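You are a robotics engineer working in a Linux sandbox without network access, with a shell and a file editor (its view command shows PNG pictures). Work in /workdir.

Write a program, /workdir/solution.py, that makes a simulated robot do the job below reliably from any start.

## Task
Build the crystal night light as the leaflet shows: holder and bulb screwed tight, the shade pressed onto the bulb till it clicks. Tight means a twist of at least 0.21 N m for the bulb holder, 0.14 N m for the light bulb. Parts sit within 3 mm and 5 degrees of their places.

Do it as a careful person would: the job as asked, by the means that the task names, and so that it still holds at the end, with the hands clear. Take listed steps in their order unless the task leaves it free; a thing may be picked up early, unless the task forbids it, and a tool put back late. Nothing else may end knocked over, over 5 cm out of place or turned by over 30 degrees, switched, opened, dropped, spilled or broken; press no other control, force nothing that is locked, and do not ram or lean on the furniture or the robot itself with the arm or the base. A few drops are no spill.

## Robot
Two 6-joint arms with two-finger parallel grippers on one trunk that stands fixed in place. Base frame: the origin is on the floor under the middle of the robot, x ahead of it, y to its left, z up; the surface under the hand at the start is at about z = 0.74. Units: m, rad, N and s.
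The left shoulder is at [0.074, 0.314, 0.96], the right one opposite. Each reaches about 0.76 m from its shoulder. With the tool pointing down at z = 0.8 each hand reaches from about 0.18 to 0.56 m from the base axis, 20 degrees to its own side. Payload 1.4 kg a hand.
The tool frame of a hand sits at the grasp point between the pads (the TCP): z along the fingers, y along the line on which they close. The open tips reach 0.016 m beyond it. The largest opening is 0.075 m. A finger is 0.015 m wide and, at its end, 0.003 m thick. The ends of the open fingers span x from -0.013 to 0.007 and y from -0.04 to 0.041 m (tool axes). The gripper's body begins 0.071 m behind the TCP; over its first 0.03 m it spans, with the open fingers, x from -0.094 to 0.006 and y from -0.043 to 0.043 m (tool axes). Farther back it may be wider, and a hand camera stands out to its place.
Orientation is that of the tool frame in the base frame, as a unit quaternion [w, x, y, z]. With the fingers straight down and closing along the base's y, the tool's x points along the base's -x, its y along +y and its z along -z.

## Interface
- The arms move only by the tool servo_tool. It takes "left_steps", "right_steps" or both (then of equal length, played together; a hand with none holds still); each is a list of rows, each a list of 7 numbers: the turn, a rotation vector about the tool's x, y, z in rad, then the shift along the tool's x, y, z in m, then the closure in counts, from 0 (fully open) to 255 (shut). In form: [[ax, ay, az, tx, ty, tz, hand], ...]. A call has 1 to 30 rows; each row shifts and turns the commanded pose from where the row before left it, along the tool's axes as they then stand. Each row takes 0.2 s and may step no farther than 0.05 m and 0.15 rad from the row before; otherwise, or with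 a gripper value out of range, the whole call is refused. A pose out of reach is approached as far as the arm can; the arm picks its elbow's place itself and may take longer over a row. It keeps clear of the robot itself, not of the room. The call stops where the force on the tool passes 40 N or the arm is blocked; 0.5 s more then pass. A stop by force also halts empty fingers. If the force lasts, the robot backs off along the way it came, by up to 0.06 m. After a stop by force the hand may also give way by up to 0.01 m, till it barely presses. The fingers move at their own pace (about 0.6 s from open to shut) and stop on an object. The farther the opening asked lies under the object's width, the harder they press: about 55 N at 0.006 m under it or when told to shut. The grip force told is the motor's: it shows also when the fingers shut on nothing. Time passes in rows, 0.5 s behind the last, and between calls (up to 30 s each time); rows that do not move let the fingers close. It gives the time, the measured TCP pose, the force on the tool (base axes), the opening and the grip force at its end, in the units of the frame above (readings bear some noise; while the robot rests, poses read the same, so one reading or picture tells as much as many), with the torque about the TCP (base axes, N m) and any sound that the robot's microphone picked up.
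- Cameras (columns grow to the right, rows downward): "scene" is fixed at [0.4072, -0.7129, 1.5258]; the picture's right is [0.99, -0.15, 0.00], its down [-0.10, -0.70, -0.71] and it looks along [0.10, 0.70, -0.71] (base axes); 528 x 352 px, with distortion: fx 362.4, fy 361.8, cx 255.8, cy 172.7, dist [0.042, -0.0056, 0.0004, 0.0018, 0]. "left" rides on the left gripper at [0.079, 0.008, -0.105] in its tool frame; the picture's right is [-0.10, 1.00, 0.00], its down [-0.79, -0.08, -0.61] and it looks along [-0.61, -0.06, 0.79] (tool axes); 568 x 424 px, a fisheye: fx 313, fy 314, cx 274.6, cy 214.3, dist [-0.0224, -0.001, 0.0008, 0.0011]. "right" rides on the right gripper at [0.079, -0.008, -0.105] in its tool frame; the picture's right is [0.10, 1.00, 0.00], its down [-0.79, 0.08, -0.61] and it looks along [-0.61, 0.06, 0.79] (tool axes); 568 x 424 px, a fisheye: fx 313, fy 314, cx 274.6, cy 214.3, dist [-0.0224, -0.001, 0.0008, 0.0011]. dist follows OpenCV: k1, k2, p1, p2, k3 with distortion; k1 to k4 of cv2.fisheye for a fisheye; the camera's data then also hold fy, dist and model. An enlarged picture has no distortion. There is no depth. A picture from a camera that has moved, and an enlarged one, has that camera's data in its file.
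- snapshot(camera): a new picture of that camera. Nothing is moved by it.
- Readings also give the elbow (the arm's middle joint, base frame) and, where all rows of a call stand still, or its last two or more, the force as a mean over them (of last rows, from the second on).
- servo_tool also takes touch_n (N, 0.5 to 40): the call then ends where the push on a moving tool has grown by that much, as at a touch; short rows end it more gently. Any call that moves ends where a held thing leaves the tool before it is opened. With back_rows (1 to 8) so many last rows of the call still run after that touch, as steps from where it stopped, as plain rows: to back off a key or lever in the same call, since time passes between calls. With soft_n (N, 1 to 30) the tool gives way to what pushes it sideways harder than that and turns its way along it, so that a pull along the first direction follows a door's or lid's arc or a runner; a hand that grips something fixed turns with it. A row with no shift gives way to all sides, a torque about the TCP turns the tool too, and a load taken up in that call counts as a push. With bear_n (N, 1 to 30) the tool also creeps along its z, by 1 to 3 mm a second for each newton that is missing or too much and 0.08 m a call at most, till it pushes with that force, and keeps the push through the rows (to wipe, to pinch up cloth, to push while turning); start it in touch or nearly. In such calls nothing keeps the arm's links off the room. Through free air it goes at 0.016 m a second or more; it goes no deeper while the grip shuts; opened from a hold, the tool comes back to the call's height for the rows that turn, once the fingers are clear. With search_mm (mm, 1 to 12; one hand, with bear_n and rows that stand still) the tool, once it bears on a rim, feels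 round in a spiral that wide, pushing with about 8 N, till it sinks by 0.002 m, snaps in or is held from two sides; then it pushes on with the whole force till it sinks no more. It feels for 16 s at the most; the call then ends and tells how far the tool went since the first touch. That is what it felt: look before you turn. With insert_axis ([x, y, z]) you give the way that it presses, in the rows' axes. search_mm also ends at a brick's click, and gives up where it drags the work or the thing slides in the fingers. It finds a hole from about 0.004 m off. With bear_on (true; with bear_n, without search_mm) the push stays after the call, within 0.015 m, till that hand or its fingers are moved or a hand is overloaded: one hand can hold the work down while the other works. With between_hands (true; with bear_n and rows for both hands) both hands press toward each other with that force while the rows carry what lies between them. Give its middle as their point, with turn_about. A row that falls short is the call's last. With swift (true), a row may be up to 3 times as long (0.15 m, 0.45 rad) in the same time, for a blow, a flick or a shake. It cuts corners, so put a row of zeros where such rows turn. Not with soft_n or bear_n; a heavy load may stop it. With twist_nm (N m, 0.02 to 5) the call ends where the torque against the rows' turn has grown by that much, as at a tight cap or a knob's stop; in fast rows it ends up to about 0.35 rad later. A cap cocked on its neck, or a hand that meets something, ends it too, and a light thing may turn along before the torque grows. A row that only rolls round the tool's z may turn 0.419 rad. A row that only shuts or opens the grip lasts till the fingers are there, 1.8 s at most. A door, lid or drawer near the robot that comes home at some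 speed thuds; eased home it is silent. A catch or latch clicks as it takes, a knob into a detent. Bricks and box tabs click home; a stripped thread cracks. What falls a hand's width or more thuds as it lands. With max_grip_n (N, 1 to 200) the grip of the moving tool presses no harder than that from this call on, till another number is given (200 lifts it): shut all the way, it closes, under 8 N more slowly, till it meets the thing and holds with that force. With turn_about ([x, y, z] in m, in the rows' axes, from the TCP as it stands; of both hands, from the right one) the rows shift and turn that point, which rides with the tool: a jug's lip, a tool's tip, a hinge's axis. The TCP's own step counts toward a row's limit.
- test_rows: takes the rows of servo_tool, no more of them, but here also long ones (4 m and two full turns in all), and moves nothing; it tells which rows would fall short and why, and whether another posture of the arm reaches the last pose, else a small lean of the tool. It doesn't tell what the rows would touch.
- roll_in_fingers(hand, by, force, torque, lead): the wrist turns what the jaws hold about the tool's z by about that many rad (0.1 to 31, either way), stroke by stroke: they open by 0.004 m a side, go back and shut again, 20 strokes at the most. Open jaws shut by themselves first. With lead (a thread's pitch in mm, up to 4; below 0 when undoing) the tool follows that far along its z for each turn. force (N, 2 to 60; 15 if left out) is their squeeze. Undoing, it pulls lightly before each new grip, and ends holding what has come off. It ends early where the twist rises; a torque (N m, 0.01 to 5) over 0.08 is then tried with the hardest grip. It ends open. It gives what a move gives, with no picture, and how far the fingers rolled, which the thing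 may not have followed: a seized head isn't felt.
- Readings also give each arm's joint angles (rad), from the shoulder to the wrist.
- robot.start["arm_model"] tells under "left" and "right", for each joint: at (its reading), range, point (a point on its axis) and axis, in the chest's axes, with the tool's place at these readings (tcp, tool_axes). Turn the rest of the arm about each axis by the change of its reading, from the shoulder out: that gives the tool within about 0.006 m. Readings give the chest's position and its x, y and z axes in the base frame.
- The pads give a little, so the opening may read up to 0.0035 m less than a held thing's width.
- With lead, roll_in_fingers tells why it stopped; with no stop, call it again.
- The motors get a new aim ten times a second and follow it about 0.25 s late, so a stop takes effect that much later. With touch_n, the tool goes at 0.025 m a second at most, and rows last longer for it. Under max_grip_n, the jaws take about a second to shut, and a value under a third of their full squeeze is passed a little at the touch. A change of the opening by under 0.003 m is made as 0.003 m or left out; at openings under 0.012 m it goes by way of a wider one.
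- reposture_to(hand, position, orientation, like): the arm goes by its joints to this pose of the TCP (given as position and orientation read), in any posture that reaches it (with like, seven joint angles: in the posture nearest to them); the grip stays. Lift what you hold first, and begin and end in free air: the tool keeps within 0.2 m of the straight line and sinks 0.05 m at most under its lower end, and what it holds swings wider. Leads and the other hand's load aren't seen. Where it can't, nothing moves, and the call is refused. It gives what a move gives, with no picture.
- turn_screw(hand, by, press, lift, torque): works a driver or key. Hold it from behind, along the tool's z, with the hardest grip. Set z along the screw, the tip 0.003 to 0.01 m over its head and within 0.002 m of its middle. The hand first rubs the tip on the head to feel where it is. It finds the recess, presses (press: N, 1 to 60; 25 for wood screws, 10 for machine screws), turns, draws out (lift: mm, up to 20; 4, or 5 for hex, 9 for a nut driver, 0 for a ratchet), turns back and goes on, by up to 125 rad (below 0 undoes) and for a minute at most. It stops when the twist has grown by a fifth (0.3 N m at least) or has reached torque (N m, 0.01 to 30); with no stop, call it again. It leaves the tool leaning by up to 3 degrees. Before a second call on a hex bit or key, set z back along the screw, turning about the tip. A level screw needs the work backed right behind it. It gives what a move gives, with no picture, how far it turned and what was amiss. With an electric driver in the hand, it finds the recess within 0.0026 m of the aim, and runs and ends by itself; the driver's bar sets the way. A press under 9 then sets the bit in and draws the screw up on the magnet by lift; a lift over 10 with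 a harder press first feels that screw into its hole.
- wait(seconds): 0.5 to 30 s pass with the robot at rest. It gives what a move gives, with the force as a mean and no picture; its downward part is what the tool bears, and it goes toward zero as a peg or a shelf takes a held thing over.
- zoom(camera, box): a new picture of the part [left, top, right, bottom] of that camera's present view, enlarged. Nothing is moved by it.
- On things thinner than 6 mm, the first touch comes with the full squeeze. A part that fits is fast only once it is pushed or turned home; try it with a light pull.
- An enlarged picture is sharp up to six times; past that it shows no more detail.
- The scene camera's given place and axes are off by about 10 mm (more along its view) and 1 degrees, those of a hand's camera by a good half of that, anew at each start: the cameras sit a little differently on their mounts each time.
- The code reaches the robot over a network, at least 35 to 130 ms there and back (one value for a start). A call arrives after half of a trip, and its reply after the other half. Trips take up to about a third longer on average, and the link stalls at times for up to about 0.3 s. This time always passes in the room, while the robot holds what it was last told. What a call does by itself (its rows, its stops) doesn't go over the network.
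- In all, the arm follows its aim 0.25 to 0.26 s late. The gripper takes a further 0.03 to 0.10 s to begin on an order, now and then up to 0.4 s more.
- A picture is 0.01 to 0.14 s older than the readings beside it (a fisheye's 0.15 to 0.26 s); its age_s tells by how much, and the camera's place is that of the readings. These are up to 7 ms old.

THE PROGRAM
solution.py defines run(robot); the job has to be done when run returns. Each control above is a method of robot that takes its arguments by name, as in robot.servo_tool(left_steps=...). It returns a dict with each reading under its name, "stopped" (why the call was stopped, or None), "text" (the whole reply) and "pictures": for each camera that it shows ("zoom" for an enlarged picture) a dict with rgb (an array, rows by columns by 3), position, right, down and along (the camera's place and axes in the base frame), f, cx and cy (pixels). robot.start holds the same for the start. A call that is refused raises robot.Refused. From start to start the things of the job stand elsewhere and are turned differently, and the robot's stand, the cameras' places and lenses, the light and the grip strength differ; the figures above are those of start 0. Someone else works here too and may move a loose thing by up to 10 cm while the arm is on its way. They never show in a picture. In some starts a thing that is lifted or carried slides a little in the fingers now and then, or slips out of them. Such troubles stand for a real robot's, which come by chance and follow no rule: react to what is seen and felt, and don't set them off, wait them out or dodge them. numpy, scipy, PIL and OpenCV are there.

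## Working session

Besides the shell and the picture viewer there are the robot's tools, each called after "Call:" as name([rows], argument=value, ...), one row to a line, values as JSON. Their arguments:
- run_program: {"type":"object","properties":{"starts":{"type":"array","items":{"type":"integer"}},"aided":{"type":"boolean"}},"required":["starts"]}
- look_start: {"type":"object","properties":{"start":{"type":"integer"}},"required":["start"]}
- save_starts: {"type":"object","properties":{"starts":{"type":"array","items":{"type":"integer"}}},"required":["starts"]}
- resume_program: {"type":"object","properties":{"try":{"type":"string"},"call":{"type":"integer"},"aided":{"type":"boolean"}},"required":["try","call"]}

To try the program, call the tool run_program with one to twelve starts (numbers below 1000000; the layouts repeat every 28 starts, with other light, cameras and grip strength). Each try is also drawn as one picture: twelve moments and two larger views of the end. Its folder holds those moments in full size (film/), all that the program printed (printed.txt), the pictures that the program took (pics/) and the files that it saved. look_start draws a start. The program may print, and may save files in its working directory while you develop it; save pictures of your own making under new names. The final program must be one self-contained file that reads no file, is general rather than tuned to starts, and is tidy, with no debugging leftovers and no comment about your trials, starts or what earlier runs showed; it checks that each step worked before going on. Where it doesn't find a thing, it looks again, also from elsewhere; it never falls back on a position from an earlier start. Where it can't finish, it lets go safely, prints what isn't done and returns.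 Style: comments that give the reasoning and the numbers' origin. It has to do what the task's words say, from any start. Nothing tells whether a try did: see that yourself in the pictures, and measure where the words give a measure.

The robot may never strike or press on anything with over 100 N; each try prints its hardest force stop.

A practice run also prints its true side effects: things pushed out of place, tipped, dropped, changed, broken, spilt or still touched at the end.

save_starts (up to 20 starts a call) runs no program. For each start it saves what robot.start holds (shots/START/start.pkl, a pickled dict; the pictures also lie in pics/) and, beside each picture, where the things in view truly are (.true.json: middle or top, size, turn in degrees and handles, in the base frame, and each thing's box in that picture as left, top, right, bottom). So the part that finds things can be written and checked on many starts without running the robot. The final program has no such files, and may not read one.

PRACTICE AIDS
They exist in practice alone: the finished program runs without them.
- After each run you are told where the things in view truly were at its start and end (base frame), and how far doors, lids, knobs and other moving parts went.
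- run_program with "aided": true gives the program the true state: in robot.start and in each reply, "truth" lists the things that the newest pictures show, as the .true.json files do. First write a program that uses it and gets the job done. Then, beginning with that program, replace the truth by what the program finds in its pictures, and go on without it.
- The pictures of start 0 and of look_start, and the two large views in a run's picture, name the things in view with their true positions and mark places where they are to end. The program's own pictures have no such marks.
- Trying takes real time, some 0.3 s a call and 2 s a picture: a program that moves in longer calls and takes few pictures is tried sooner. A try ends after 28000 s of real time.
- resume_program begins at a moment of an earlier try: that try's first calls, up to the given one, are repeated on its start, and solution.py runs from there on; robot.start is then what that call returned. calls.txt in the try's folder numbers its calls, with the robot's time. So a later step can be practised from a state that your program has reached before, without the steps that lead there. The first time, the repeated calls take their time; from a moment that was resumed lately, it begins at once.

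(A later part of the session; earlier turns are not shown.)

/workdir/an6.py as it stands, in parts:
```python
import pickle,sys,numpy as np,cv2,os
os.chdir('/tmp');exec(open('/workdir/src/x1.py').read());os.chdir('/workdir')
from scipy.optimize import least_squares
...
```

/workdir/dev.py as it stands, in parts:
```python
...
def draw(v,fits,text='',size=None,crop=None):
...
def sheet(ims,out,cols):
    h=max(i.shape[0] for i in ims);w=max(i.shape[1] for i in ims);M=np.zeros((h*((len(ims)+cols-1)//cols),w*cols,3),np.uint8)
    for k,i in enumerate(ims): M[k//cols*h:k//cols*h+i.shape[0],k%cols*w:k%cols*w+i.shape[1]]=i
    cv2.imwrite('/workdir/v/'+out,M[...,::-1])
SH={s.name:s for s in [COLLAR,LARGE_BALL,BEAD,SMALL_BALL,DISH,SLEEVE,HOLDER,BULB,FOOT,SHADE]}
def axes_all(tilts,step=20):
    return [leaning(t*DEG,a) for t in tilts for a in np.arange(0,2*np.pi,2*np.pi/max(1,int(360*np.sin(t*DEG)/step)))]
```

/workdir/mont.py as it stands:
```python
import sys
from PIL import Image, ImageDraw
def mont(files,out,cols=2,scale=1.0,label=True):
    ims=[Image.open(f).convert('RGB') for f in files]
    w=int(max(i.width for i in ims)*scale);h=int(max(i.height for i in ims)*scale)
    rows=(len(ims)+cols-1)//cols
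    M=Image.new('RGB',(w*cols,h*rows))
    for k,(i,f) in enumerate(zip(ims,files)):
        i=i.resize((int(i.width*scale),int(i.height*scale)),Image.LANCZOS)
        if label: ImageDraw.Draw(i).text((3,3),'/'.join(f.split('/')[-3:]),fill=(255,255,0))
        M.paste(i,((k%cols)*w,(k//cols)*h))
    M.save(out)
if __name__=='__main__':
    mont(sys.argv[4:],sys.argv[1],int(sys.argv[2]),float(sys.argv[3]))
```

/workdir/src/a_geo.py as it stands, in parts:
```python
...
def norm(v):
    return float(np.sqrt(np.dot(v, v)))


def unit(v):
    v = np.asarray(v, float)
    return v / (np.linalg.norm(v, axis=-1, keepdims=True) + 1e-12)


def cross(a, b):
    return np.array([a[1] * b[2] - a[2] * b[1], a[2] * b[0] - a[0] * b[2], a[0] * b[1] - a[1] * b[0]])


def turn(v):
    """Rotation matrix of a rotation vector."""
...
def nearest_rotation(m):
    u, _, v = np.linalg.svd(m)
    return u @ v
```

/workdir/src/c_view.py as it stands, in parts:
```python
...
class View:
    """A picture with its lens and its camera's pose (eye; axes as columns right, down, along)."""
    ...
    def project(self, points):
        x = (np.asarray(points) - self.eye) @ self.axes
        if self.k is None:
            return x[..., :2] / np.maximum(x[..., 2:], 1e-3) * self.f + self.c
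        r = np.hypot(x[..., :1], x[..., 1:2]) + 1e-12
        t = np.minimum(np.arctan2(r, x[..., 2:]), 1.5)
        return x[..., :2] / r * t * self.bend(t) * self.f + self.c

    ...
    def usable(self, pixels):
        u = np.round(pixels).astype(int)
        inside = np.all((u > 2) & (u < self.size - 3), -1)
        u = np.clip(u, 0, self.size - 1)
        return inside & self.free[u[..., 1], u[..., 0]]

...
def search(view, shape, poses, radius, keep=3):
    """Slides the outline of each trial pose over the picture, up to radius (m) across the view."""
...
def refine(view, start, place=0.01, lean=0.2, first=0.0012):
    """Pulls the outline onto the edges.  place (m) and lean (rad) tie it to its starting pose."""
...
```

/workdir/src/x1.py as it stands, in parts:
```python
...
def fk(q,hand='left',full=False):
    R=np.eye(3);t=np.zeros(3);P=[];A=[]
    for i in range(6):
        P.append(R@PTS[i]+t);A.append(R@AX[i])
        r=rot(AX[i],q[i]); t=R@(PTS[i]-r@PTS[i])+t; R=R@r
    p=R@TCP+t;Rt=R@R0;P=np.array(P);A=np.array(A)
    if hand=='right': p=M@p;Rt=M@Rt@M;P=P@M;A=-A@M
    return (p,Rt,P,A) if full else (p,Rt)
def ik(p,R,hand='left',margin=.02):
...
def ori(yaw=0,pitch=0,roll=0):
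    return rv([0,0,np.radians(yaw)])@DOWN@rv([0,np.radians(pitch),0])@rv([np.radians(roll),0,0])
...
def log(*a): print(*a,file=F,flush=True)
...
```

View /workdir/v/a.png

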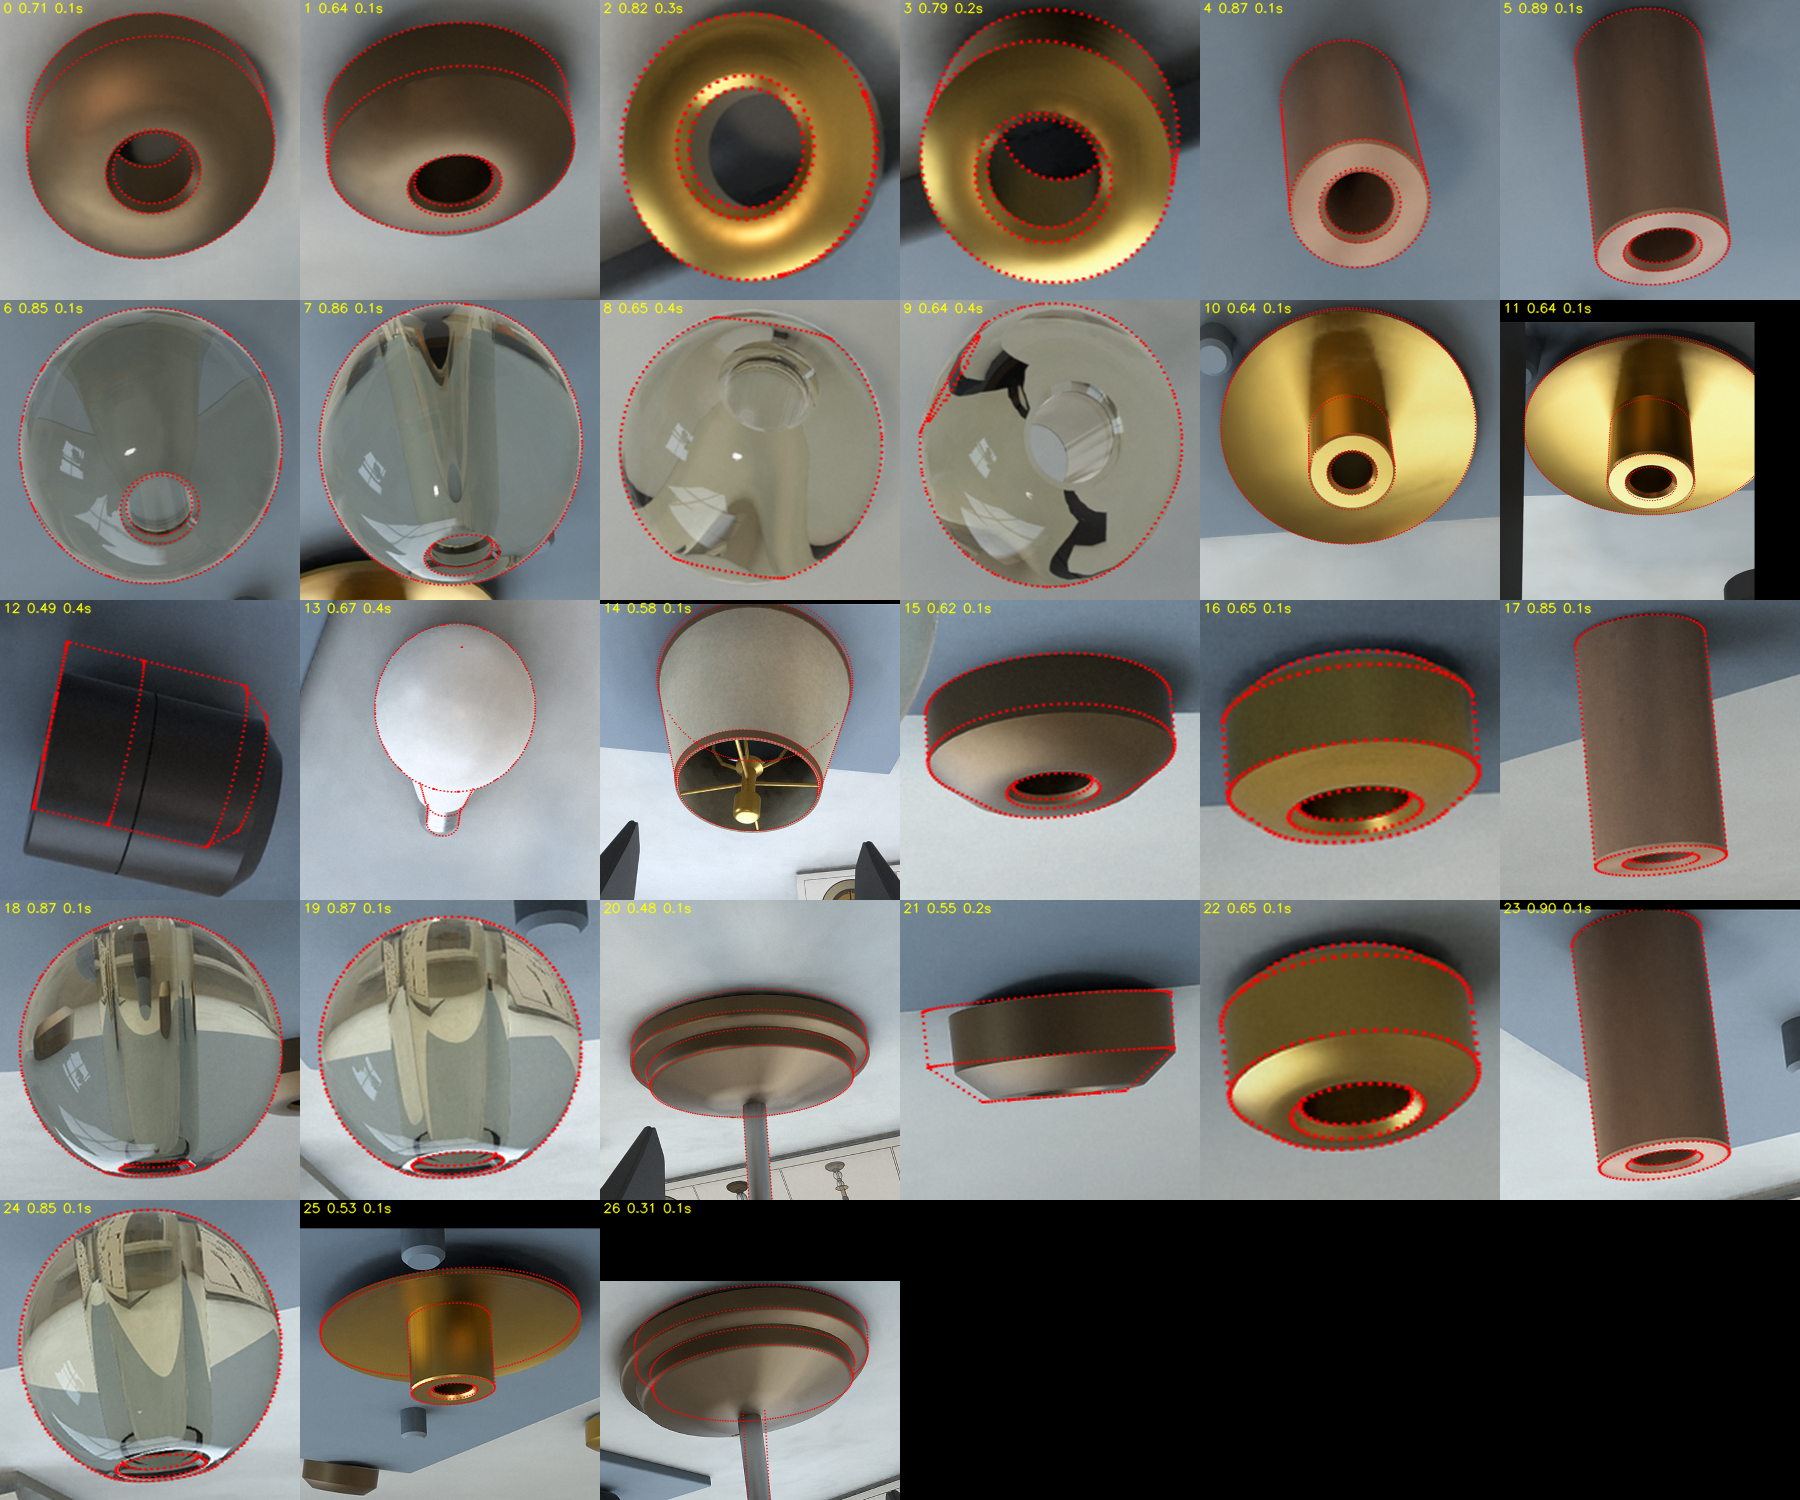

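```bash
cd /workdir && cat > t2.py <<'E'
exec(open('dev.py').read())
exec(open('src/x1.py').read().split('import pickle,time')[0])
def pose(r,h):
    w=r[h+'_orientation'];return np.array(r[h+'_position']),Rotation.from_quat([*w[1:],w[0]]).as_matrix()
for run in ['008_start5','008_start19']:
    L,T=pickle.load(open(f'runs/{run}/log.pkl','rb'))
    E=[e for e in L if e[0]=='pic'][:46]
    ms=[]
    for e in E:
        p,R=pose(e[3],'left');pic=e[2];ms.append(np.c_[R.T@np.c_[pic['right'],pic['down'],pic['along']],R.T@(pic['position']-p)])
    m=np.mean(ms,0);mR,mp=nearest_rotation(m[:,:3]),m[:,3]
    mask=cv2.dilate((np.percentile([e[2]['rgb'].mean(2) for e in E],85,axis=0)<110).astype(np.uint8),np.ones((5,5)))
    out=[];ims=[];dp=np.zeros(3);dr=np.zeros(3)
    names=[n for n in T if n in SH and SH[n] not in (HOLDER,BULB,SHADE)]
    for i,e in enumerate(E):
        v=View(e[2]);v.free&=mask==0;e0,a0=v.eye.copy(),v.axes.copy()
        R=a0@mR.T;q=ik(e0-R@mp,R,'left',-.1)
        v.eye=e0+a0@dp;v.axes=a0@turn(dr)
        for rad in (.04,.012):
            obs=[]
            for n in names:
                s=SH[n];t=T[n];c=np.array(t['centre'])
                if s is FOOT: c[2]=.74
                if not v.usable(v.project(c)): continue
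                A=axes_all([t['tilt']] if 5<t['tilt']<170 else [0],30)
                F=search(v,s,[(v.eye+(c-v.eye)*k,a) for a in A for k in (.93,1,1.07)],rad,2)
                if not F: continue
                f=max([refine(v,f,.01,.05,.002) for f in F],key=lambda f:f.score)
                if f.score>.45 and f.shown>.5: obs.append((c,v.axes.T@(f.centre-v.eye),f))
            def res(x):
                Rr=a0@turn(x[3:]);ee=e0+a0@x[:3]
                return np.concatenate([np.r_[(unit((c-ee)@Rr)-unit(d))*norm(d)/.0006,(norm(c-ee)-norm(d))/.006] for c,d,_ in obs]+[(x[:3]-dp)/.02,(x[3:]-dr)/.05])
            x=np.r_[dp,dr]
            for fs in (10,3,1): x=least_squares(res,x,loss='cauchy',f_scale=fs).x
            v.eye=e0+a0@x[:3];v.axes=a0@turn(x[3:])
        r=np.abs(res(x)[:-6].reshape(-1,4)[:,:3]).max(1)
        good=(r<2.5).sum()
        print(i,good,len(obs),x[:3]*1000,np.degrees(x[3:]),'%.2f'%np.median(r),q)
        if good>=4: dp,dr=x[:3],x[3:]
        out.append((q,[(c,d) for (c,d,_),rr in zip(obs,r) if rr<2.5],x))
    pickle.dump((out,mp,mR),open(f'runs/{run}/t2.pkl','wb'))
E
python3 t2.py | awk 'NR%2==1'
```

```text
0 4 4 [-8.15 10.51  1.33] [ 2.65  2.02 -0.72] 0.34 [-0.11  0.7   1.17  1.44  1.59 -0.11]
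2 6 6 [-7.21  6.09  3.02] [ 2.55  1.66 -0.66] 0.48 [-0.12  0.38  1.47  1.31  1.58 -0.11]
4 7 7 [-7.55  5.8   4.26] [ 2.95  1.67 -0.89] 0.59 [-0.14  0.07  1.86  1.06  1.56 -0.14]
6 7 7 [-6.83  3.34  5.27] [ 2.97  1.53 -1.32] 0.37 [-0.18 -0.22  2.18  0.85  1.52 -0.17]
8 7 7 [-8.21  0.9   6.35] [ 3.04  1.58 -1.64] 0.38 [-0.25 -0.51  2.47  0.68  1.46 -0.21]
10 7 7 [-6.24  5.37  3.96] [ 2.83  1.6  -1.34] 0.27 [-0.16  0.05  1.89  1.03  1.53 -0.16]
12 6 6 [-5.61  5.41  2.97] [ 2.23  1.62 -1.06] 0.56 [-0.13  0.34  1.51  1.28  1.56 -0.13]
14 4 4 [-9.06 12.69  1.49] [ 3.05  2.16 -0.78] 0.34 [-0.11  0.71  1.15  1.45  1.57 -0.12]
16 6 6 [-5.72  5.49  2.31] [1.89 2.12 0.11] 0.34 [0.06 0.37 1.51 1.29 1.76 0.07]
18 6 6 [-6.35  6.63  3.47] [ 2.46  1.71 -0.72] 0.53 [-0.12  0.37  1.51  1.29  1.59 -0.1 ]
20 6 6 [-8.35  8.27  4.27] [ 2.9   1.49 -1.43] 0.47 [-0.29  0.4   1.45  1.33  1.42 -0.29]
22 7 7 [-7.61  6.72  4.19] [ 2.89  1.28 -1.76] 0.52 [-0.29  0.44  1.42  1.35  1.39 -0.31]
24 7 7 [-5.61  5.72  3.31] [ 2.56  1.53 -1.03] 0.45 [-0.12  0.38  1.48  1.31  1.56 -0.13]
26 7 7 [-5.58  5.87  2.72] [ 2.07  2.09 -0.08] 0.55 [0.05 0.36 1.52 1.29 1.73 0.04]
28 6 7 [-4.    4.95  2.16] [ 2.51 -0.51 -2.97] 0.41 [-0.08  0.33  1.55  1.29  1.58 -1.11]
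30 6 7 [-3.52  5.14  1.72] [ 2.28 -0.59 -2.79] 0.57 [-0.08  0.29  1.58  1.28  1.58 -1.13]
32 6 6 [-9.36  1.86  3.76] [0.77 2.64 0.44] 0.61 [-0.15  0.34  1.51  1.28  1.58  0.53]
34 4 4 [-13.36  -7.5    3.8 ] [-1.92  3.81 -0.05] 0.40 [-0.33  0.33  1.55  1.29  1.45  1.25]
36 4 4 [-16.7   -7.83   4.32] [-0.58  4.31 -0.14] 0.21 [-0.58  0.6   1.31  1.47  1.23  0.96]
38 5 5 [-4.55  2.48 -0.73] [ 2.1  -0.61 -2.39] 0.34 [ 0.21  0.34  1.61  1.28  1.81 -1.34]
40 4 4 [0.36 3.62 0.91] [ 1.75 -1.87 -3.01] 0.39 [ 0.09  0.29  1.62  1.26  1.72 -1.47]
42 5 5 [-13.15   3.62   2.37] [1.2  2.94 0.25] 0.16 [-0.29  0.78  1.12  1.47  1.46  0.46]
44 5 5 [-8.75  6.58  8.59] [ 2.67 -0.43 -3.84] 0.33 [-0.42  0.03  1.95  1.02  1.26 -1.19]
0 5 5 [ 0.32 -0.2   5.08] [-4.71 -0.03  3.22] 0.50 [-0.02  0.73  1.12  1.48  1.56 -0.01]
2 5 5 [0.76 1.7  1.18] [-4.7   0.03  3.18] 0.49 [-0.02  0.39  1.45  1.32  1.56 -0.01]
4 5 5 [ 0.77  6.93 -0.53] [-4.21  0.    3.05] 0.76 [-0.02  0.08  1.84  1.06  1.56 -0.02]
6 6 6 [ 1.48  7.8  -2.82] [-4.54  0.18  3.01] 0.68 [-0.04 -0.21  2.17  0.84  1.56 -0.03]
8 6 6 [ 1.18  9.48 -4.29] [-4.82  0.25  2.95] 0.82 [-0.04 -0.52  2.47  0.67  1.55 -0.04]
10 5 5 [ 1.93  5.49 -0.97] [-4.47  0.26  2.95] 0.55 [-0.03  0.06  1.88  1.03  1.56 -0.03]
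12 5 5 [1.93 3.53 1.57] [-4.43  0.16  2.97] 0.53 [-0.03  0.35  1.51  1.28  1.56 -0.03]
14 5 5 [ 2.33 -1.75  4.22] [-5.11  0.11  3.01] 0.37 [-0.03  0.72  1.12  1.46  1.57 -0.03]
16 4 5 [-1.7   1.56  0.55] [-5.09  0.3   2.02] 0.37 [0.15 0.4  1.47 1.32 1.76 0.17]
18 5 5 [1.03 1.99 1.31] [-4.57  0.31  3.12] 0.38 [-0.03  0.39  1.48  1.31  1.58 -0.02]
20 5 5 [4.64 0.32 0.58] [-4.36  0.24  4.09] 0.49 [-0.2   0.39  1.47  1.31  1.41 -0.2 ]
22 5 5 [5.68 2.55 1.25] [-3.81 -0.01  4.05] 0.53 [-0.21  0.43  1.43  1.34  1.39 -0.22]
24 5 5 [1.66 4.6  2.21] [-4.05  0.06  3.12] 0.51 [-0.03  0.39  1.47  1.31  1.56 -0.04]
26 5 5 [-2.27  2.48  0.91] [-4.89  0.08  2.25] 0.47 [0.15 0.39 1.48 1.31 1.73 0.14]
28 5 5 [-4.66  8.46  0.45] [-1.33  2.51  4.46] 0.38 [ 0.02  0.34  1.54  1.29  1.58 -1.01]
30 6 6 [-3.38  7.89 -0.08] [-1.61  2.19  4.69] 0.59 [ 0.03  0.3   1.56  1.28  1.58 -1.04]
32 6 6 [ 0.81 -1.16  2.2 ] [-5.31 -1.35  2.05] 0.34 [-0.06  0.35  1.5   1.28  1.58  0.62]
34 4 4 [10.19  3.53  3.34] [-4.2  -4.01  0.35] 0.47 [-0.23  0.31  1.57  1.28  1.45  1.35]
36 4 4 [15.79  2.2   8.56] [-5.04 -4.09  2.04] 0.48 [-0.5   0.54  1.41  1.41  1.21  1.04]
38 4 4 [-0.92  4.05 -3.22] [-2.52  2.17  3.25] 0.68 [ 0.3   0.4   1.53  1.32  1.8  -1.24]
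40 5 5 [-4.93 15.9   0.93] [0.22 2.66 4.12] 0.49 [ 0.18  0.33  1.56  1.29  1.72 -1.38]
42 5 5 [ 7.35 -3.99  7.42] [-5.59 -1.89  2.52] 0.54 [-0.21  0.75  1.1   1.5   1.45  0.54]
44 5 5 [ 2.37 11.72 -4.88] [-0.72  0.85  5.23] 0.23 [-0.3  -0.01  1.98  1.    1.28 -1.06]
```

```bash
cd /workdir && cat > t3.py <<'E'
exec(open('dev.py').read())
exec(open('src/x1.py').read().split('import pickle,time')[0])
def grav(q):
    p,R,P,A=fk(q,full=True)
    # masses roughly: upper arm, forearm, wrist, gripper
    ms=[(1.2,(P[1]+P[2])/2,1),(1.0,(P[2]+P[3])/2,2),(.45,P[4],3),(.4,P[5],4),(.7,p-R@[.044,0,.1],5)]
    return np.array([sum(m*A[i]@np.cross(c-P[i],[0,0,-9.81]) for m,c,k in ms if k>=i) for i in range(6)])
for run in ['008_start5','008_start19']:
    out,mp,mR=pickle.load(open(f'runs/{run}/t2.pkl','rb'))
    Q=np.array([o[0] for o in out]);G=np.array([grav(q) for q in Q]);S=np.tanh(np.diff(Q,axis=0,prepend=Q[:1])/.01)
    def res(x,use):
        r=[]
        for (q,obs,_),g,s in zip(out,G,S):
            dq=x[:6]+use[0]*x[12:18]*g+use[1]*x[18:24]*s+use[2]*x[24:30]*(q-Q.mean(0))+use[3]*x[30:36]*np.tanh(g/.05)
            p,R=fk(q+dq);ee=p+R@(mp+x[6:9]);Rr=R@turn(x[9:12])@mR
            if use[4]: ee=turn(x[39:42])@(ee-[.06,.3,.96])+[.06,.3,.96]+x[36:39];Rr=turn(x[39:42])@Rr
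            r+=[(unit((c-ee)@Rr)-unit(d))*norm(d)/.0006 for c,d in obs]
        return np.r_[np.concatenate(r),x[:6]/.04,x[6:9]/.006,x[9:12]/.012,x[12:36]/.02,x[36:39]/.01,x[39:]/.02]
    for use in [(0,0,0,0,0),(1,0,0,0,0),(0,1,0,0,0),(0,0,1,0,0),(0,0,0,1,0),(0,0,0,0,1),(1,1,0,0,0)]:
        s=least_squares(res,np.zeros(42),args=(use,),loss='soft_l1');x=s.x
        print(use,'%.0f rms %.2f'%(s.cost,np.std(s.fun[:-42])*.6*1.22),np.degrees(x[:6]),x[6:9]*1000,np.degrees(x[9:12]))
        for k in range(4):
            if use[k]: print('      ',np.degrees(x[12+6*k:18+6*k]))
        if use[4]: print('      ',x[36:39]*1000,np.degrees(x[39:]))
print(G.min(0),G.max(0))
E
python3 t3.py
```

```text
(0, 0, 0, 0, 0) 1096 rms 2.14 [ 1.33 -3.78  3.84 -0.86  2.49  2.85] [-15.42   0.79   3.97] [ 1.23  2.25 -0.19]
(1, 0, 0, 0, 0) 478 rms 1.14 [1.09 4.02 2.18 2.22 2.32 2.74] [-2.96 -1.31  3.02] [ 0.81 -0.18 -0.13]
       [ 0.   -0.34 -0.7   0.09 -4.24  0.  ]
(0, 1, 0, 0, 0) 925 rms 1.91 [ 1.41 -3.42  3.29 -0.47  2.59  2.91] [-14.64   1.29   4.91] [ 1.34  2.08 -0.21]
       [-0.15 -0.06  0.05 -0.07 -0.02 -0.17]
(0, 0, 1, 0, 0) 446 rms 1.04 [ 1.01  1.75 -2.48  3.11  2.25  2.66] [-2.38 -1.47  5.72] [ 0.8  -0.37 -0.12]
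       [-0.68 -1.4   0.33  0.22  1.43 -0.14]
(0, 0, 0, 1, 0) 845 rms 1.68 [ 1.15 -1.58  2.25 -0.56  2.38  2.74] [-11.07  -0.29   0.56] [ 0.98  1.32 -0.16]
       [ 0.   -0.34  0.43  0.11 -0.43  0.  ]
(0, 0, 0, 0, 1) 303 rms 0.78 [0.5  0.34 2.49 0.87 2.45 2.32] [-1.75 -2.73  0.62] [ 0.59 -0.56 -0.08]
       [14.68  0.1   3.75] [-0.34 -0.77 -0.12]
(1, 1, 0, 0, 0) 356 rms 0.93 [1.23 3.95 0.59 2.33 2.48 2.85] [-2.86 -0.36  2.93] [ 1.02 -0.24 -0.16]
       [-0.   -0.31 -0.43 -0.12 -4.21 -0.  ]
       [-0.18  0.01  0.07 -0.04 -0.1  -0.13]
(0, 0, 0, 0, 0) 924 rms 2.07 [ 0.81  4.29 -3.58 -0.39  1.67 -1.38] [  5.42  -1.12 -12.9 ] [-0.05 -3.44  0.15]
(1, 0, 0, 0, 0) 343 rms 0.92 [ 0.9  -4.45  4.9  -4.34  1.72 -1.46] [-6.4   0.62 -9.9 ] [ 0.27 -1.23  0.09]
       [ 0.    0.36 -0.4   1.21  3.66  0.  ]
(0, 1, 0, 0, 0) 847 rms 1.94 [ 0.8   4.11 -3.59 -0.27  1.64 -1.37] [  5.21  -1.13 -11.9 ] [-0.08 -3.45  0.15]
       [-0.14  0.08 -0.04 -0.13 -0.3   0.02]
(0, 0, 1, 0, 0) 338 rms 0.92 [ 0.88 -1.94  4.64 -6.03  1.73 -1.49] [ -7.36   0.68 -16.76] [ 0.28 -1.03  0.09]
       [ 0.48  1.52 -0.84 -0.8  -0.69 -0.12]
(0, 0, 0, 1, 0) 734 rms 1.69 [ 0.92  2.11 -2.84  0.15  1.74 -1.38] [ 3.24  0.13 -4.32] [ 0.21 -3.    0.1 ]
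       [ 0.    0.41 -0.48  0.06  0.52  0.  ]
(0, 0, 0, 0, 1) 268 rms 0.79 [ 0.49  0.71  0.49 -5.12  1.72 -1.73] [-7.61 -0.48 -6.09] [ 0.09 -0.9   0.13]
       [-17.44  -1.19   6.47] [-0.25 -0.14 -0.12]
(1, 1, 0, 0, 0) 303 rms 0.87 [ 0.94 -4.64  3.05 -4.22  1.78 -1.4 ] [-6.49  0.8  -9.85] [ 0.3  -1.25  0.08]
       [ 0.    0.38 -0.06  0.92  3.37  0.  ]
       [-0.09  0.06  0.02 -0.05 -0.16 -0.12]
[ 0.    1.99  4.84 -0.18 -0.21 -0.  ] [ 0.   10.47  6.01  1.    0.21  0.  ]
```

```bash
cd /workdir && sed -i 's/for use in \[.*\]:/for use in [(1,0,0,0,1),(0,1,0,0,1),(0,0,1,0,1),(0,0,0,1,1),(1,1,0,0,1),(0,1,0,1,1),(0,1,1,0,1)]:/' t3.py && python3 t3.py; python3 - <<'E'
import pickle
for s in (5,19,0,1,2):
    st=pickle.load(open(f'/workdir/shots/{s}/start.pkl','rb'));print(s,st['chest position'],st['chest axes'],st['arm_model']['left'].keys() if s==5 else '', st['left_position'])
E
```

```text
(1, 0, 0, 0, 1) 289 rms 0.76 [ 0.51 -1.51  3.39  1.2   2.44  2.31] [-2.06 -2.25  2.68] [ 0.67 -0.53 -0.09]
       [-0.    0.1  -0.13  0.68  0.64  0.  ]
       [17.33  0.28  3.15] [-0.34 -0.36 -0.12]
(0, 1, 0, 0, 1) 195 rms 0.59 [0.58 0.48 1.81 1.44 2.58 2.42] [-1.68 -2.29  1.12] [ 0.69 -0.59 -0.09]
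       [-0.13 -0.01  0.06 -0.03 -0.09 -0.1 ]
       [13.83  0.07  1.44] [-0.4  -0.86 -0.14]
(0, 0, 1, 0, 1) 281 rms 0.75 [ 0.62 -1.04  2.6   1.57  2.45  2.43] [-3.24 -2.4   1.56] [ 0.65 -0.33 -0.09]
       [ 0.19  0.16 -0.64 -1.33 -0.08 -0.17]
       [16.54  1.19 -0.23] [-0.38 -0.47 -0.15]
(0, 0, 0, 1, 1) 273 rms 0.74 [0.43 0.5  2.49 0.21 2.52 2.22] [-1.08 -2.14  2.72] [ 0.7  -0.68 -0.09]
       [ 0.    0.12  0.45  0.11  0.08 -0.  ]
       [14.88 -0.89  8.4 ] [-0.33 -0.88 -0.11]
(1, 1, 0, 0, 1) 180 rms 0.56 [ 0.68 -1.83  4.15  1.39  2.6   2.53] [-1.8  -1.91  2.02] [ 0.75 -0.58 -0.11]
       [-0.    0.07 -0.33  0.65 -0.52  0.  ]
       [-0.14 -0.04  0.05 -0.02 -0.1  -0.1 ]
       [16.46  0.86  1.65] [-0.51  0.27 -0.17]
(0, 1, 0, 1, 1) 173 rms 0.55 [0.56 0.35 2.19 0.5  2.64 2.38] [-1.14 -1.79  3.22] [ 0.78 -0.69 -0.1 ]
       [-0.14 -0.01  0.07 -0.   -0.1  -0.09]
       [-0.    0.09  0.42  0.09  0.05 -0.  ]
       [14.27 -0.51  7.57] [-0.41 -0.69 -0.14]
(0, 1, 1, 0, 1) 175 rms 0.55 [ 0.85 -1.41  3.02  0.95  2.57  2.72] [-2.83 -2.06  1.72] [ 0.71 -0.39 -0.11]
       [-0.15 -0.03  0.05 -0.01 -0.1  -0.08]
       [ 0.31  0.12 -0.5  -0.9   0.49 -0.11]
       [16.01  2.23  3.05] [-0.53  0.12 -0.2 ]
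(1, 0, 0, 0, 1) 239 rms 0.72 [ 0.55 -2.97  4.78 -4.87  1.76 -1.67] [ -7.34  -0.3  -10.99] [ 0.11 -0.92  0.12]
       [-0.    0.07 -0.69  0.58 -2.6  -0.  ]
       [-12.    -0.89   0.84] [-0.27  2.22 -0.13]
(0, 1, 0, 0, 1) 220 rms 0.69 [ 0.5   0.82 -0.2  -4.37  1.75 -1.71] [-7.49 -0.29 -5.98] [ 0.1  -0.95  0.12]
       [-0.11  0.03 -0.05 -0.15 -0.14 -0.13]
       [-17.55  -1.21   2.91] [-0.27 -0.33 -0.12]
(0, 0, 1, 0, 1) 241 rms 0.73 [ 0.61 -2.58  2.24 -5.83  1.75 -1.61] [ -8.24  -0.38 -10.82] [ 0.09 -0.74  0.12]
       [ 0.18  0.91  0.08  0.16  1.64 -0.12]
       [-12.1   -0.22   4.95] [-0.32  2.17 -0.15]
(0, 0, 0, 1, 1) 236 rms 0.72 [ 0.52  0.2   1.39 -6.56  1.72 -1.71] [-7.07 -0.32 -3.99] [ 0.1  -0.96  0.13]
       [ 0.    0.05  0.31  0.11 -0.05 -0.  ]
       [-17.09  -1.15  15.57] [-0.24  0.59 -0.13]
(1, 1, 0, 0, 1) 193 rms 0.62 [ 0.52 -2.52  3.57 -4.36  1.8  -1.7 ] [ -7.27  -0.19 -10.64] [ 0.11 -0.96  0.12]
       [ 0.    0.05 -0.59  0.42 -2.94 -0.  ]
       [-0.12  0.04 -0.01 -0.1  -0.15 -0.14]
       [-13.39  -1.24  -1.28] [-0.32  2.06 -0.12]
(0, 1, 0, 1, 1) 193 rms 0.63 [ 0.49  0.45  0.68 -5.65  1.76 -1.73] [-6.98 -0.2  -4.22] [ 0.11 -1.02  0.12]
       [-0.12  0.05 -0.01 -0.1  -0.15 -0.13]
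       [-0.    0.11  0.16  0.1  -0.04  0.  ]
       [-17.4   -1.42  10.92] [-0.27  0.21 -0.12]
(0, 1, 1, 0, 1) 194 rms 0.63 [ 0.58 -2.34  1.81 -5.63  1.79 -1.63] [ -7.99  -0.24 -10.35] [ 0.1  -0.81  0.12]
       [-0.12  0.04 -0.03 -0.12 -0.15 -0.13]
       [ 0.2   0.64  0.03  0.25  1.89 -0.08]
       [-13.31  -0.62   4.31] [-0.35  2.11 -0.14]
[ 0.    1.99  4.84 -0.18 -0.21 -0.  ] [ 0.   10.47  6.01  1.    0.21  0.  ]
5 [0.0, -0.0001, 0.9599] [[1.0, 0.0, 0.0], [0.0, 1.0, 0.0], [0.0, 0.0, 1.0]] dict_keys(['at', 'range', 'point', 'axis', 'slides', 'tcp', 'tool_axes']) [0.2934, 0.341, 0.9676]
19 [-0.0001, -0.0, 0.96] [[1.0, 0.0004, 0.0], [-0.0004, 1.0, 0.0], [0.0, 0.0, 1.0]]  [0.2952, 0.262, 1.0069]
0 [-0.0, -0.0, 0.9601] [[1.0, 0.0, 0.0], [0.0, 1.0, 0.0], [0.0, 0.0, 1.0]]  [0.2204, 0.5087, 0.9646]
1 [-0.0002, -0.0, 0.96] [[1.0, 0.0, 0.0], [0.0, 1.0, 0.0], [0.0, 0.0, 1.0]]  [0.2944, 0.1532, 0.9675]
2 [-0.0001, 0.0001, 0.9598] [[1.0, 0.0004, 0.0], [-0.0004, 1.0, 0.0], [0.0, 0.0, 1.0]]  [0.2226, 0.4952, 1.0255]
```

```bash
cd /workdir
cat > t4.py <<'E'
exec(open('dev.py').read())
exec(open('src/x1.py').read().split('import pickle,time')[0])
exec(open('t3.py').read().split("for run in")[0].split("[0])\n",1)[1])
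for run,h in [('008_start5','left'),('008_start19','left'),('004_start0','left'),('006_start0','left'),('006_start0','right')]:
    L=pickle.load(open(f'runs/{run}/log.pkl','rb'));L=L[0] if isinstance(L,tuple) else L
    Mv=[e for e in L if e[0]=='move' and e[1]==h]
    if len(Mv)<8: continue
    qc=np.array([e[2] for e in Mv]);q=np.array([np.delete(e[3][h+'_joint angles'],2) for e in Mv]);G=np.array([grav(x) for x in q])
    d=np.diff(q,axis=0);e=(q-qc)[1:]*1000;G=G[1:];print(run,h,len(e))
    for j in range(6):
        ok=(np.abs(d[:,j])>.01)&(np.abs(e).max(1)<80);s=np.sign(d[ok,j])
        A=np.c_[0*s+1,-s];A2=np.c_[A,G[ok,j],-s*np.abs(G[ok,j])]
        x=np.linalg.lstsq(A,e[ok,j],rcond=None)[0];x2=np.linalg.lstsq(A2,e[ok,j],rcond=None)[0]
        print(j,ok.sum(),x,'%.1f'%np.std(A@x-e[ok,j]),x2,'%.1f'%np.std(A2@x2-e[ok,j]))
    if run=='008_start5':
        for k in range(22): print((d[k]*1000).round(),e[k].round())
E
python3 t4.py; grep -n "servo" runs/008_start5/calls.txt | head -5; python3 -c "
import pickle
L,T=pickle.load(open('/workdir/runs/008_start5/log.pkl','rb'))
r=[e for e in L if e[0]=='move'][5][3]
for k,v in r.items():
    if k!='truth': print(k,':',str(v)[:900])"
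```

```text
008_start5 left 66
0 43 [0.08 4.76] 4.1 [0.08 4.76 0.   0.  ] 4.1
1 53 [-0.54 15.89] 5.9 [-2.93  4.11  0.47  1.79] 4.5
2 57 [ 3.74 16.36] 5.3 [14.41 23.83 -2.03 -1.41] 5.2
3 53 [-2.29 21.6 ] 17.3 [-1.27 11.61 -3.01 19.22] 14.3
4 36 [-0.78 16.13] 5.3 [-0.21 14.13  8.94 15.52] 4.8
5 44 [ 0.19 13.86] 11.3 [ 0.19 13.86 -0.    0.  ] 11.3
[  -2. -168.   94.   11.   -2.   -2.] [ -1.  11. -10.  12.   3.   1.]
[  -5. -152.  210. -140.   -2.   -3.] [  4.  21. -19.  16.  10.   8.]
[  -7. -153.  199. -133.   -7.   -9.] [  9.  18. -14.  13.  15.  11.]
[ -16. -152.  181. -117.  -15.  -14.] [  8.  11. -11.  15.  14.  10.]
[ -24. -140.  164. -113.  -21.  -23.] [  2.  13. -13.  12.  10.   1.]
[ -16. -150.  161.  -96.  -20.   -9.] [  8.   3. -10.  19.  11.   9.]
[ -28. -138.  148.  -93.  -21.  -15.] [  8.   7. -13.  19.  17.  13.]
[ -38. -145.  143.  -82.  -40.  -26.] [  6.   6. -15.  20.  11.  11.]
[  51.  269. -260.  144.   35.   22.] [ -7. -11.  21. -12. -15. -10.]
[  40.  281. -324.  212.   40.   32.] [ -7. -12.  21. -13. -13.  -9.]
[  17.  143. -177.  117.   18.   19.] [ -5. -14.  22. -15.  -9.  -3.]
[  11.  154. -200.  135.    7.    5.] [ -6. -10.  16. -10. -14. -10.]
[   8.  157. -218.  139.    7.    7.] [ -8. -15.  17. -15. -16. -13.]
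[   9.  208. -144.   28.    7.    7.] [ -8. -13.  18. -14. -17. -17.]
[ 337. -276.  341. -134.  323.  346.] [ -2.  20. -14.   9. -16. -14.]
[-171.  -61.   19.  -23. -133. -164.] [ -2.  22. -14.  14.  16.   6.]
[-89.  -4.   0.  -3. -92. -91.] [-2. 24. -6.  9. 11.  5.]
[-87.   0.  -2.   3. -82. -79.] [ 1. 14. 12.  0. 16. 16.]
[-88.   2. -17.   2. -86. -96.] [  1. -12.  26. -21.  16.   9.]
[-83.  31. -39.  33. -82. -89.] [  3. -24.  31. -21.  15.   8.]
[-152.  131. -127.  101. -145. -169.] [  2. -24.  30. -19.  17.  11.]
[150. -94.  94. -75. 115. 150.] [  1.  13.  -2.   5. -15. -11.]
008_start19 left 66
0 34 [-0.44  2.11] 3.5 [-0.44  2.11  0.    0.  ] 3.5
1 53 [ 0.03 12.79] 8.0 [-4.03  1.2   0.72  1.78] 6.6
2 54 [ 4.98 16.25] 9.0 [ 9.41  4.01 -0.88  2.32] 8.9
3 50 [-6.34 24.39] 18.8 [  0.51  10.92 -11.18  22.22] 13.2
4 31 [-0.54 11.63] 7.8 [ 0.73  6.08 -3.39 56.5 ] 6.1
5 37 [-2.71 12.59] 7.6 [-2.71 12.59  0.    0.  ] 7.6
1:1 1.6 s servo_tool
2:2 3.7 s servo_tool
4:4 5.6 s servo_tool
6:6 7.2 s servo_tool
8:8 8.9 s servo_tool
stopped : None
text : time: 10.6
left_position: [0.3404, 0.3436, 0.9509]
left_orientation: [0.079, -0.002, 0.997, 0.004]
left_contact_force: [1.0, -1.0, 0.2]
left_mean force: [1.77, -0.35, 0.62]
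left_torque: [0.01, 0.05, 0.02]
left_gripper_width: 0.0751
left_grasp_force: 0.0
left_joint angles: [-0.14, 0.07, 0.0, 1.855, 1.059, 1.559, -0.136]
left_elbow: [0.098, 0.3051, 1.223]
right_position: [0.2708, -0.401, 1.0037]
right_orientation: [0.086, 0.005, 0.996, -0.006]
right_contact_force: [0.1, 0.1, 1.5]
right_mean force: [0.61, -0.07, 0.83]
right_torque: [0.0, 0.04, 0.0]
right_gripper_width: 0.0751
right_grasp_force: 0.1
right_joint angles: [-0.414, -0.136, 0.0, 1.841, 1.276, 1.515, -0.4]
right_elbow: [0.0449, -0.2939, 1.2219]
left joints allow a turn about the tool's z of: [1.92, -2.269]
chest position: [0.0, -0.0001, 0.9599]
chest axes: [[1.0, 0.0, 0.0], [0.0, 1.0, 0.0], [0.0, 0.0, 1.0]]
time : 10.6
left_position : [0.3404, 0.3436, 0.9509]
left_orientation : [0.079, -0.002, 0.997, 0.004]
left_contact_force : [1.0, -1.0, 0.2]
left_mean force : [1.77, -0.35, 0.62]
left_torque : [0.01, 0.05, 0.02]
left_gripper_width : 0.0751
left_grasp_force : 0.0
left_joint angles : [-0.14, 0.07, 0.0, 1.855, 1.059, 1.559, -0.136]
left_elbow : [0.098, 0.3051, 1.223]
right_position : [0.2708, -0.401, 1.0037]
right_orientation : [0.086, 0.005, 0.996, -0.006]
right_contact_force : [0.1, 0.1, 1.5]
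right_mean force : [0.61, -0.07, 0.83]
right_torque : [0.0, 0.04, 0.0]
right_gripper_width : 0.0751
right_grasp_force : 0.1
right_joint angles : [-0.414, -0.136, 0.0, 1.841, 1.276, 1.515, -0.4]
right_elbow : [0.0449, -0.2939, 1.2219]
left joints allow a turn about the tool's z of : [1.92, -2.269]
chest position : [0.0, -0.0001, 0.9599]
chest axes : [[1.0, 0.0, 0.0], [0.0, 1.0, 0.0], [0.0, 0.0, 1.0]]Traceback (most recent call last):
  File "/workdir/t4.py", line 8, in <module>
    qc=np.array([e[2] for e in Mv]);q=np.array([np.delete(e[3][h+'_joint angles'],2) for e in Mv]);G=np.array([grav(x) for x in q])
                                                          ~~~~^^^^^^^^^^^^^^^^^^^
IndexError: only integers, slices (`:`), ellipsis (`...`), numpy.newaxis (`None`) and integer or boolean arrays are valid indices
```

```bash
cd /workdir && python3 - <<'E'
import json,numpy as np,glob
for s in range(20):
    T={}
    for f in glob.glob(f'shots/{s}/pics/*.true.json'):
        for t in json.load(open(f))['things']: T[t['name']]=t
    g=lambda n:('%4d %4d %3d'%(T[n]['centre'][0]*1000,T[n]['centre'][1]*1000,T[n]['tilt'] if 'board' not in n and 'leaf' not in n else T[n]['yaw'])) if n in T else ' '*13
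    lf=[n for n in T if 'leaf' in n]
    if s==0: print(lf,T[lf[0]] if lf else '')
    print(s,'|'.join(g(n) for n in ['night light foot','crystal ball board','lampshade board',lf[0] if lf else '']))
    print('   ','|'.join(g(n) for n in ['bronze collar','large crystal ball','brass bead','small crystal ball','drip dish','candle sleeve','bulb holder','light bulb','small lampshade']))
E
python3 mont.py v/a.png 2 1.2 runs/007_start0/film/*0[2-5]*.png 2>/dev/null; ls runs/007_start0/pics | head -30
```

```text
[] 
0  462    1   0| 495  247 -96| 458 -345 -97|             
     309  271   0| 505  295   0| 348  170  32| 567  428  59| 594  269   0| 459  206   0| 406 -357  90| 481 -183  73| 529 -346   0
1  539  -50   0| 451  225 -98| 423 -306 -103|             
     324  243   0| 372   -7  35| 400  336   0| 468  140   0| 485  334   0| 614  254  90| 324 -190  90| 308 -430  73| 446 -339   0
2  456   31   0| 397  303 -74| 377 -223 -105|             
     511  411  19| 387  209   0| 279  359   0| 514  240   0| 342  411   0| 303  319   0| 396 -114  90| 327 -314  73| 504 -167   6
3  609  -47   0| 515  290 -99| 516 -319 -92|             
     614  347   0| 389  314   0| 526  118   0| 379  254   0| 640  192  19| 527  373   0| 399 -290  90| 420 -422  73| 593 -290   0
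4  470   40   0| 341  368 -92| 367 -184 -78| 697  148 -77
     477  427  25| 364  453   0| 270  211   0| 302  296   0| 291  370   0| 316  222  90| 216 -317  90| 218 -153  62| 399 -266   0
5  426   94   0| 400  344 -88| 375 -213 -83|             
     524  394   0| 447  344   2| 293  430   0| 480  259   0| 260  224  13| 384  426   0| 319 -328  90| 273 -223  73| 414 -114   0
6  414   52   0| 366  341 -93| 322 -190 -77| 689  156 -74
     234  376  25| 387  303   0| 244  471  36| 481  273   0| 316  343   0| 362  228   0| 285 -350  90| 210 -229  72| 390 -279   0
7  401  144   0| 403  394 -89| 383 -183 -89|             
     522  265  18| 532  389   0| 390  456   0| 466  420   0| 265  291  18| 256  504   0| 399  -94  90| 304 -207  73| 504 -234   0
8  530   94   0| 416  314 -87| 390 -127 -95|             
     535  335   0| 451  425   0| 399  213   0| 368  277   0| 275  381  19| 541  258   0| 282 -124  90| 415  -92  73| 416 -190   0
9  330 -121   0| 344  202 -90| 350 -370 -90| 703   -6 -87
     461  168   0| 457  239   0| 409   56   0| 270  201   0| 485   62  10| 432  347  90| 236 -482  90| 451 -458  73| 490 -246   4
10  409 -141   0| 473  193 -86| 452 -371 -99|             
     556  257   0| 335  447   0| 452   98   0| 536  376 180| 313  204   7| 434  224   0| 331 -446  90| 382 -365  73| 497 -439   0
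11  378  -13   0| 382  281 -90| 386 -286 -96|             
     313  156  22| 380  375   0| 507  383   0| 501  203   0| 269  347   0| 260  174   0| 344 -391  90| 380 -222  73| 510 -230   7
12  576  -55   0| 457  281 -93| 451 -311 -82|             
     321  304  21| 429  246   0| 576  176   0| 344  473 180| 595  242  18| 412  376   0| 359 -321  90| 319 -241  73| 482 -326   0
13  453  129   0| 416  409 -81| 374 -165 -86|             
     302  461   0| 454  389   0| 536  308   0| 376  290   0| 523  490   0| 404  495   0| 283 -166  90| 266  -89  73| 407  -34   7
14  508   -2   0| 428  249 -81| 401 -266 -85|             
     281  356  20| 468  169   0| 388  186   0| 538  325   0| 441  362   0| 318  132   0| 323 -374  90| 363 -205  73| 515 -212   0
15  560  -61   0| 445  197 -84| 476 -356 -76|             
     467  182   0| 554  228   0| 480  329  36| 538  132   0| 404  259   0| 397  361   0| 511 -227  90| 402 -220  73| 491 -368   0
16  427    8   0| 379  290 -83| 366 -280 -101|             
     321  252   0| 482  272   0| 495  424  43| 426  159   0| 215  414   7| 327  438  90| 246 -280  90| 232  -78  73| 438 -292   0
17  522  -67   0| 449  218 -77| 436 -373 -84|             
     416  308   0| 338  290   0| 312  204  39| 674  178  58| 400  207   0| 346  105   0| 308 -265  90| 401 -465  73| 543 -249   5
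18  305  -28   0| 350  230 -96| 360 -294 -66| 711  -81 -102
     263  353   0| 555  294 180| 373  223   0| 407  329   0| 260  243   0| 345  324   0| 392 -390  90| 335 -485  73| 392 -238   0
19  420   24   0| 405  309 -83| 389 -208 -96|             
     533  413  19| 284  370   0| 428  474   0| 501  273   0| 385  339   0| 413  226   0| 449 -145  90| 289 -176  73| 434 -317   0
000_left.json
000_left.png
000_right.json
000_right.png
000_scene.json
000_scene.png
005_right.json
005_right.png
006_zoom.json
006_zoom.png
007_zoom.json
007_zoom.png
008_left.json
008_left.png
011_right.json
011_right.png
012_zoom.json
012_zoom.png
013_zoom.json
013_zoom.png
014_left.json
014_left.png
016_right.json
016_right.png
017_zoom.json
017_zoom.png
018_zoom.json
018_zoom.png
019_left.json
019_left.png
```

```bash
cd /workdir && cat > t5.py <<'E'
import os;os.chdir('/tmp');exec(open('/workdir/src/x1.py').read())
for z in (.80,.96,1.01,1.08,1.13):
    print('z',z,' rows: pitch; cols r; usable yaw span (deg) with margin .12')
    print('     ',' '.join('%5.2f'%r for r in np.arange(.25,.66,.05)))
    for pitch in (0,-10,-20,-30,-45,-60,-75,-90):
        row=[]
        for r in np.arange(.25,.66,.05):
            ok=[ik([.06+r,.3,z],ori(y,pitch),'left',.12) is not None for y in range(0,180,5)]
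            n=ok.index(False) if False in ok else 36
            row.append('%5d'%(2*max(n-1,0)*5) if n else ('    *' if any(ok) else '    -'))
        print('%5d'%pitch,' '.join(row))
E
python3 t5.py
```

```text
z 0.8  rows: pitch; cols r; usable yaw span (deg) with margin .12
       0.25  0.30  0.35  0.40  0.45  0.50  0.55  0.60  0.65
    0   240   230   230   230   230     *     -     -     -
  -10   220   220   220   220   220   220     -     -     -
  -20   210   210   210   210   210   210   100     -     -
  -30   190   200   200   200   200   190   140    50     -
  -45     *   170   180   180   180   180   150   110    60
  -60     *     *   160   160   170   160   150   120   100
  -75     *     *     *     *     *   150   140   130   110
  -90     -     -     -     -     -     *     *   130   120
z 0.96  rows: pitch; cols r; usable yaw span (deg) with margin .12
       0.25  0.30  0.35  0.40  0.45  0.50  0.55  0.60  0.65
    0   240   230   230     *     -     -     -     -     -
  -10   220   220   220   200    70     -     -     -     -
  -20   210   210   200   180   140    80     -     -     -
  -30   190   190   180   170   150   120    50     -     -
  -45   170   170   170   160   150   140   110    70     -
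  -60   140   150   150   150   150   140   130   110    70
  -75     *   130   140   140   140   140   140   120   100
  -90     -     *     *   110   110   120   120   130   130
z 1.01  rows: pitch; cols r; usable yaw span (deg) with margin .12
       0.25  0.30  0.35  0.40  0.45  0.50  0.55  0.60  0.65
    0     -     -     -     -     -     -     -     -     -
  -10   150   150   120     -     -     -     -     -     -
  -20   150   160   150   120    80     -     -     -     -
  -30   150   150   150   140   120    90     -     -     -
  -45   140   150   150   140   140   120    90    30     -
  -60   130   140   140   140   140   130   120    90    50
  -75   110   130   130   140   140   140   130   120   100
  -90     *     *   100   110   110   120   120   130   120
z 1.08  rows: pitch; cols r; usable yaw span (deg) with margin .12
       0.25  0.30  0.35  0.40  0.45  0.50  0.55  0.60  0.65
    0     -     -     -     -     -     -     -     -     -
  -10     -     -     -     -     -     -     -     -     -
  -20    40    50    20     -     -     -     -     -     -
  -30    90   100   100    80    50     -     -     -     -
  -45   110   120   120   120   110    90    30     -     -
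  -60   110   120   130   130   130   120   100    60     -
  -75   100   120   120   130   130   130   120   100    70
  -90    80    90   100   110   110   120   120   130   110
z 1.13  rows: pitch; cols r; usable yaw span (deg) with margin .12
       0.25  0.30  0.35  0.40  0.45  0.50  0.55  0.60  0.65
    0     -     -     -     -     -     -     -     -     -
  -10     -     -     -     -     -     -     -     -     -
  -20     -     -     -     -     -     -     -     -     -
  -30    10    30    30     -     -     -     -     -     -
  -45    80    90   100    90    80    40     -     -     -
  -60    90   110   110   120   110   100    70     -     -
  -75    90   110   120   120   130   120   110    90    50
  -90    80    90   100   110   110   120   120   130   100
```

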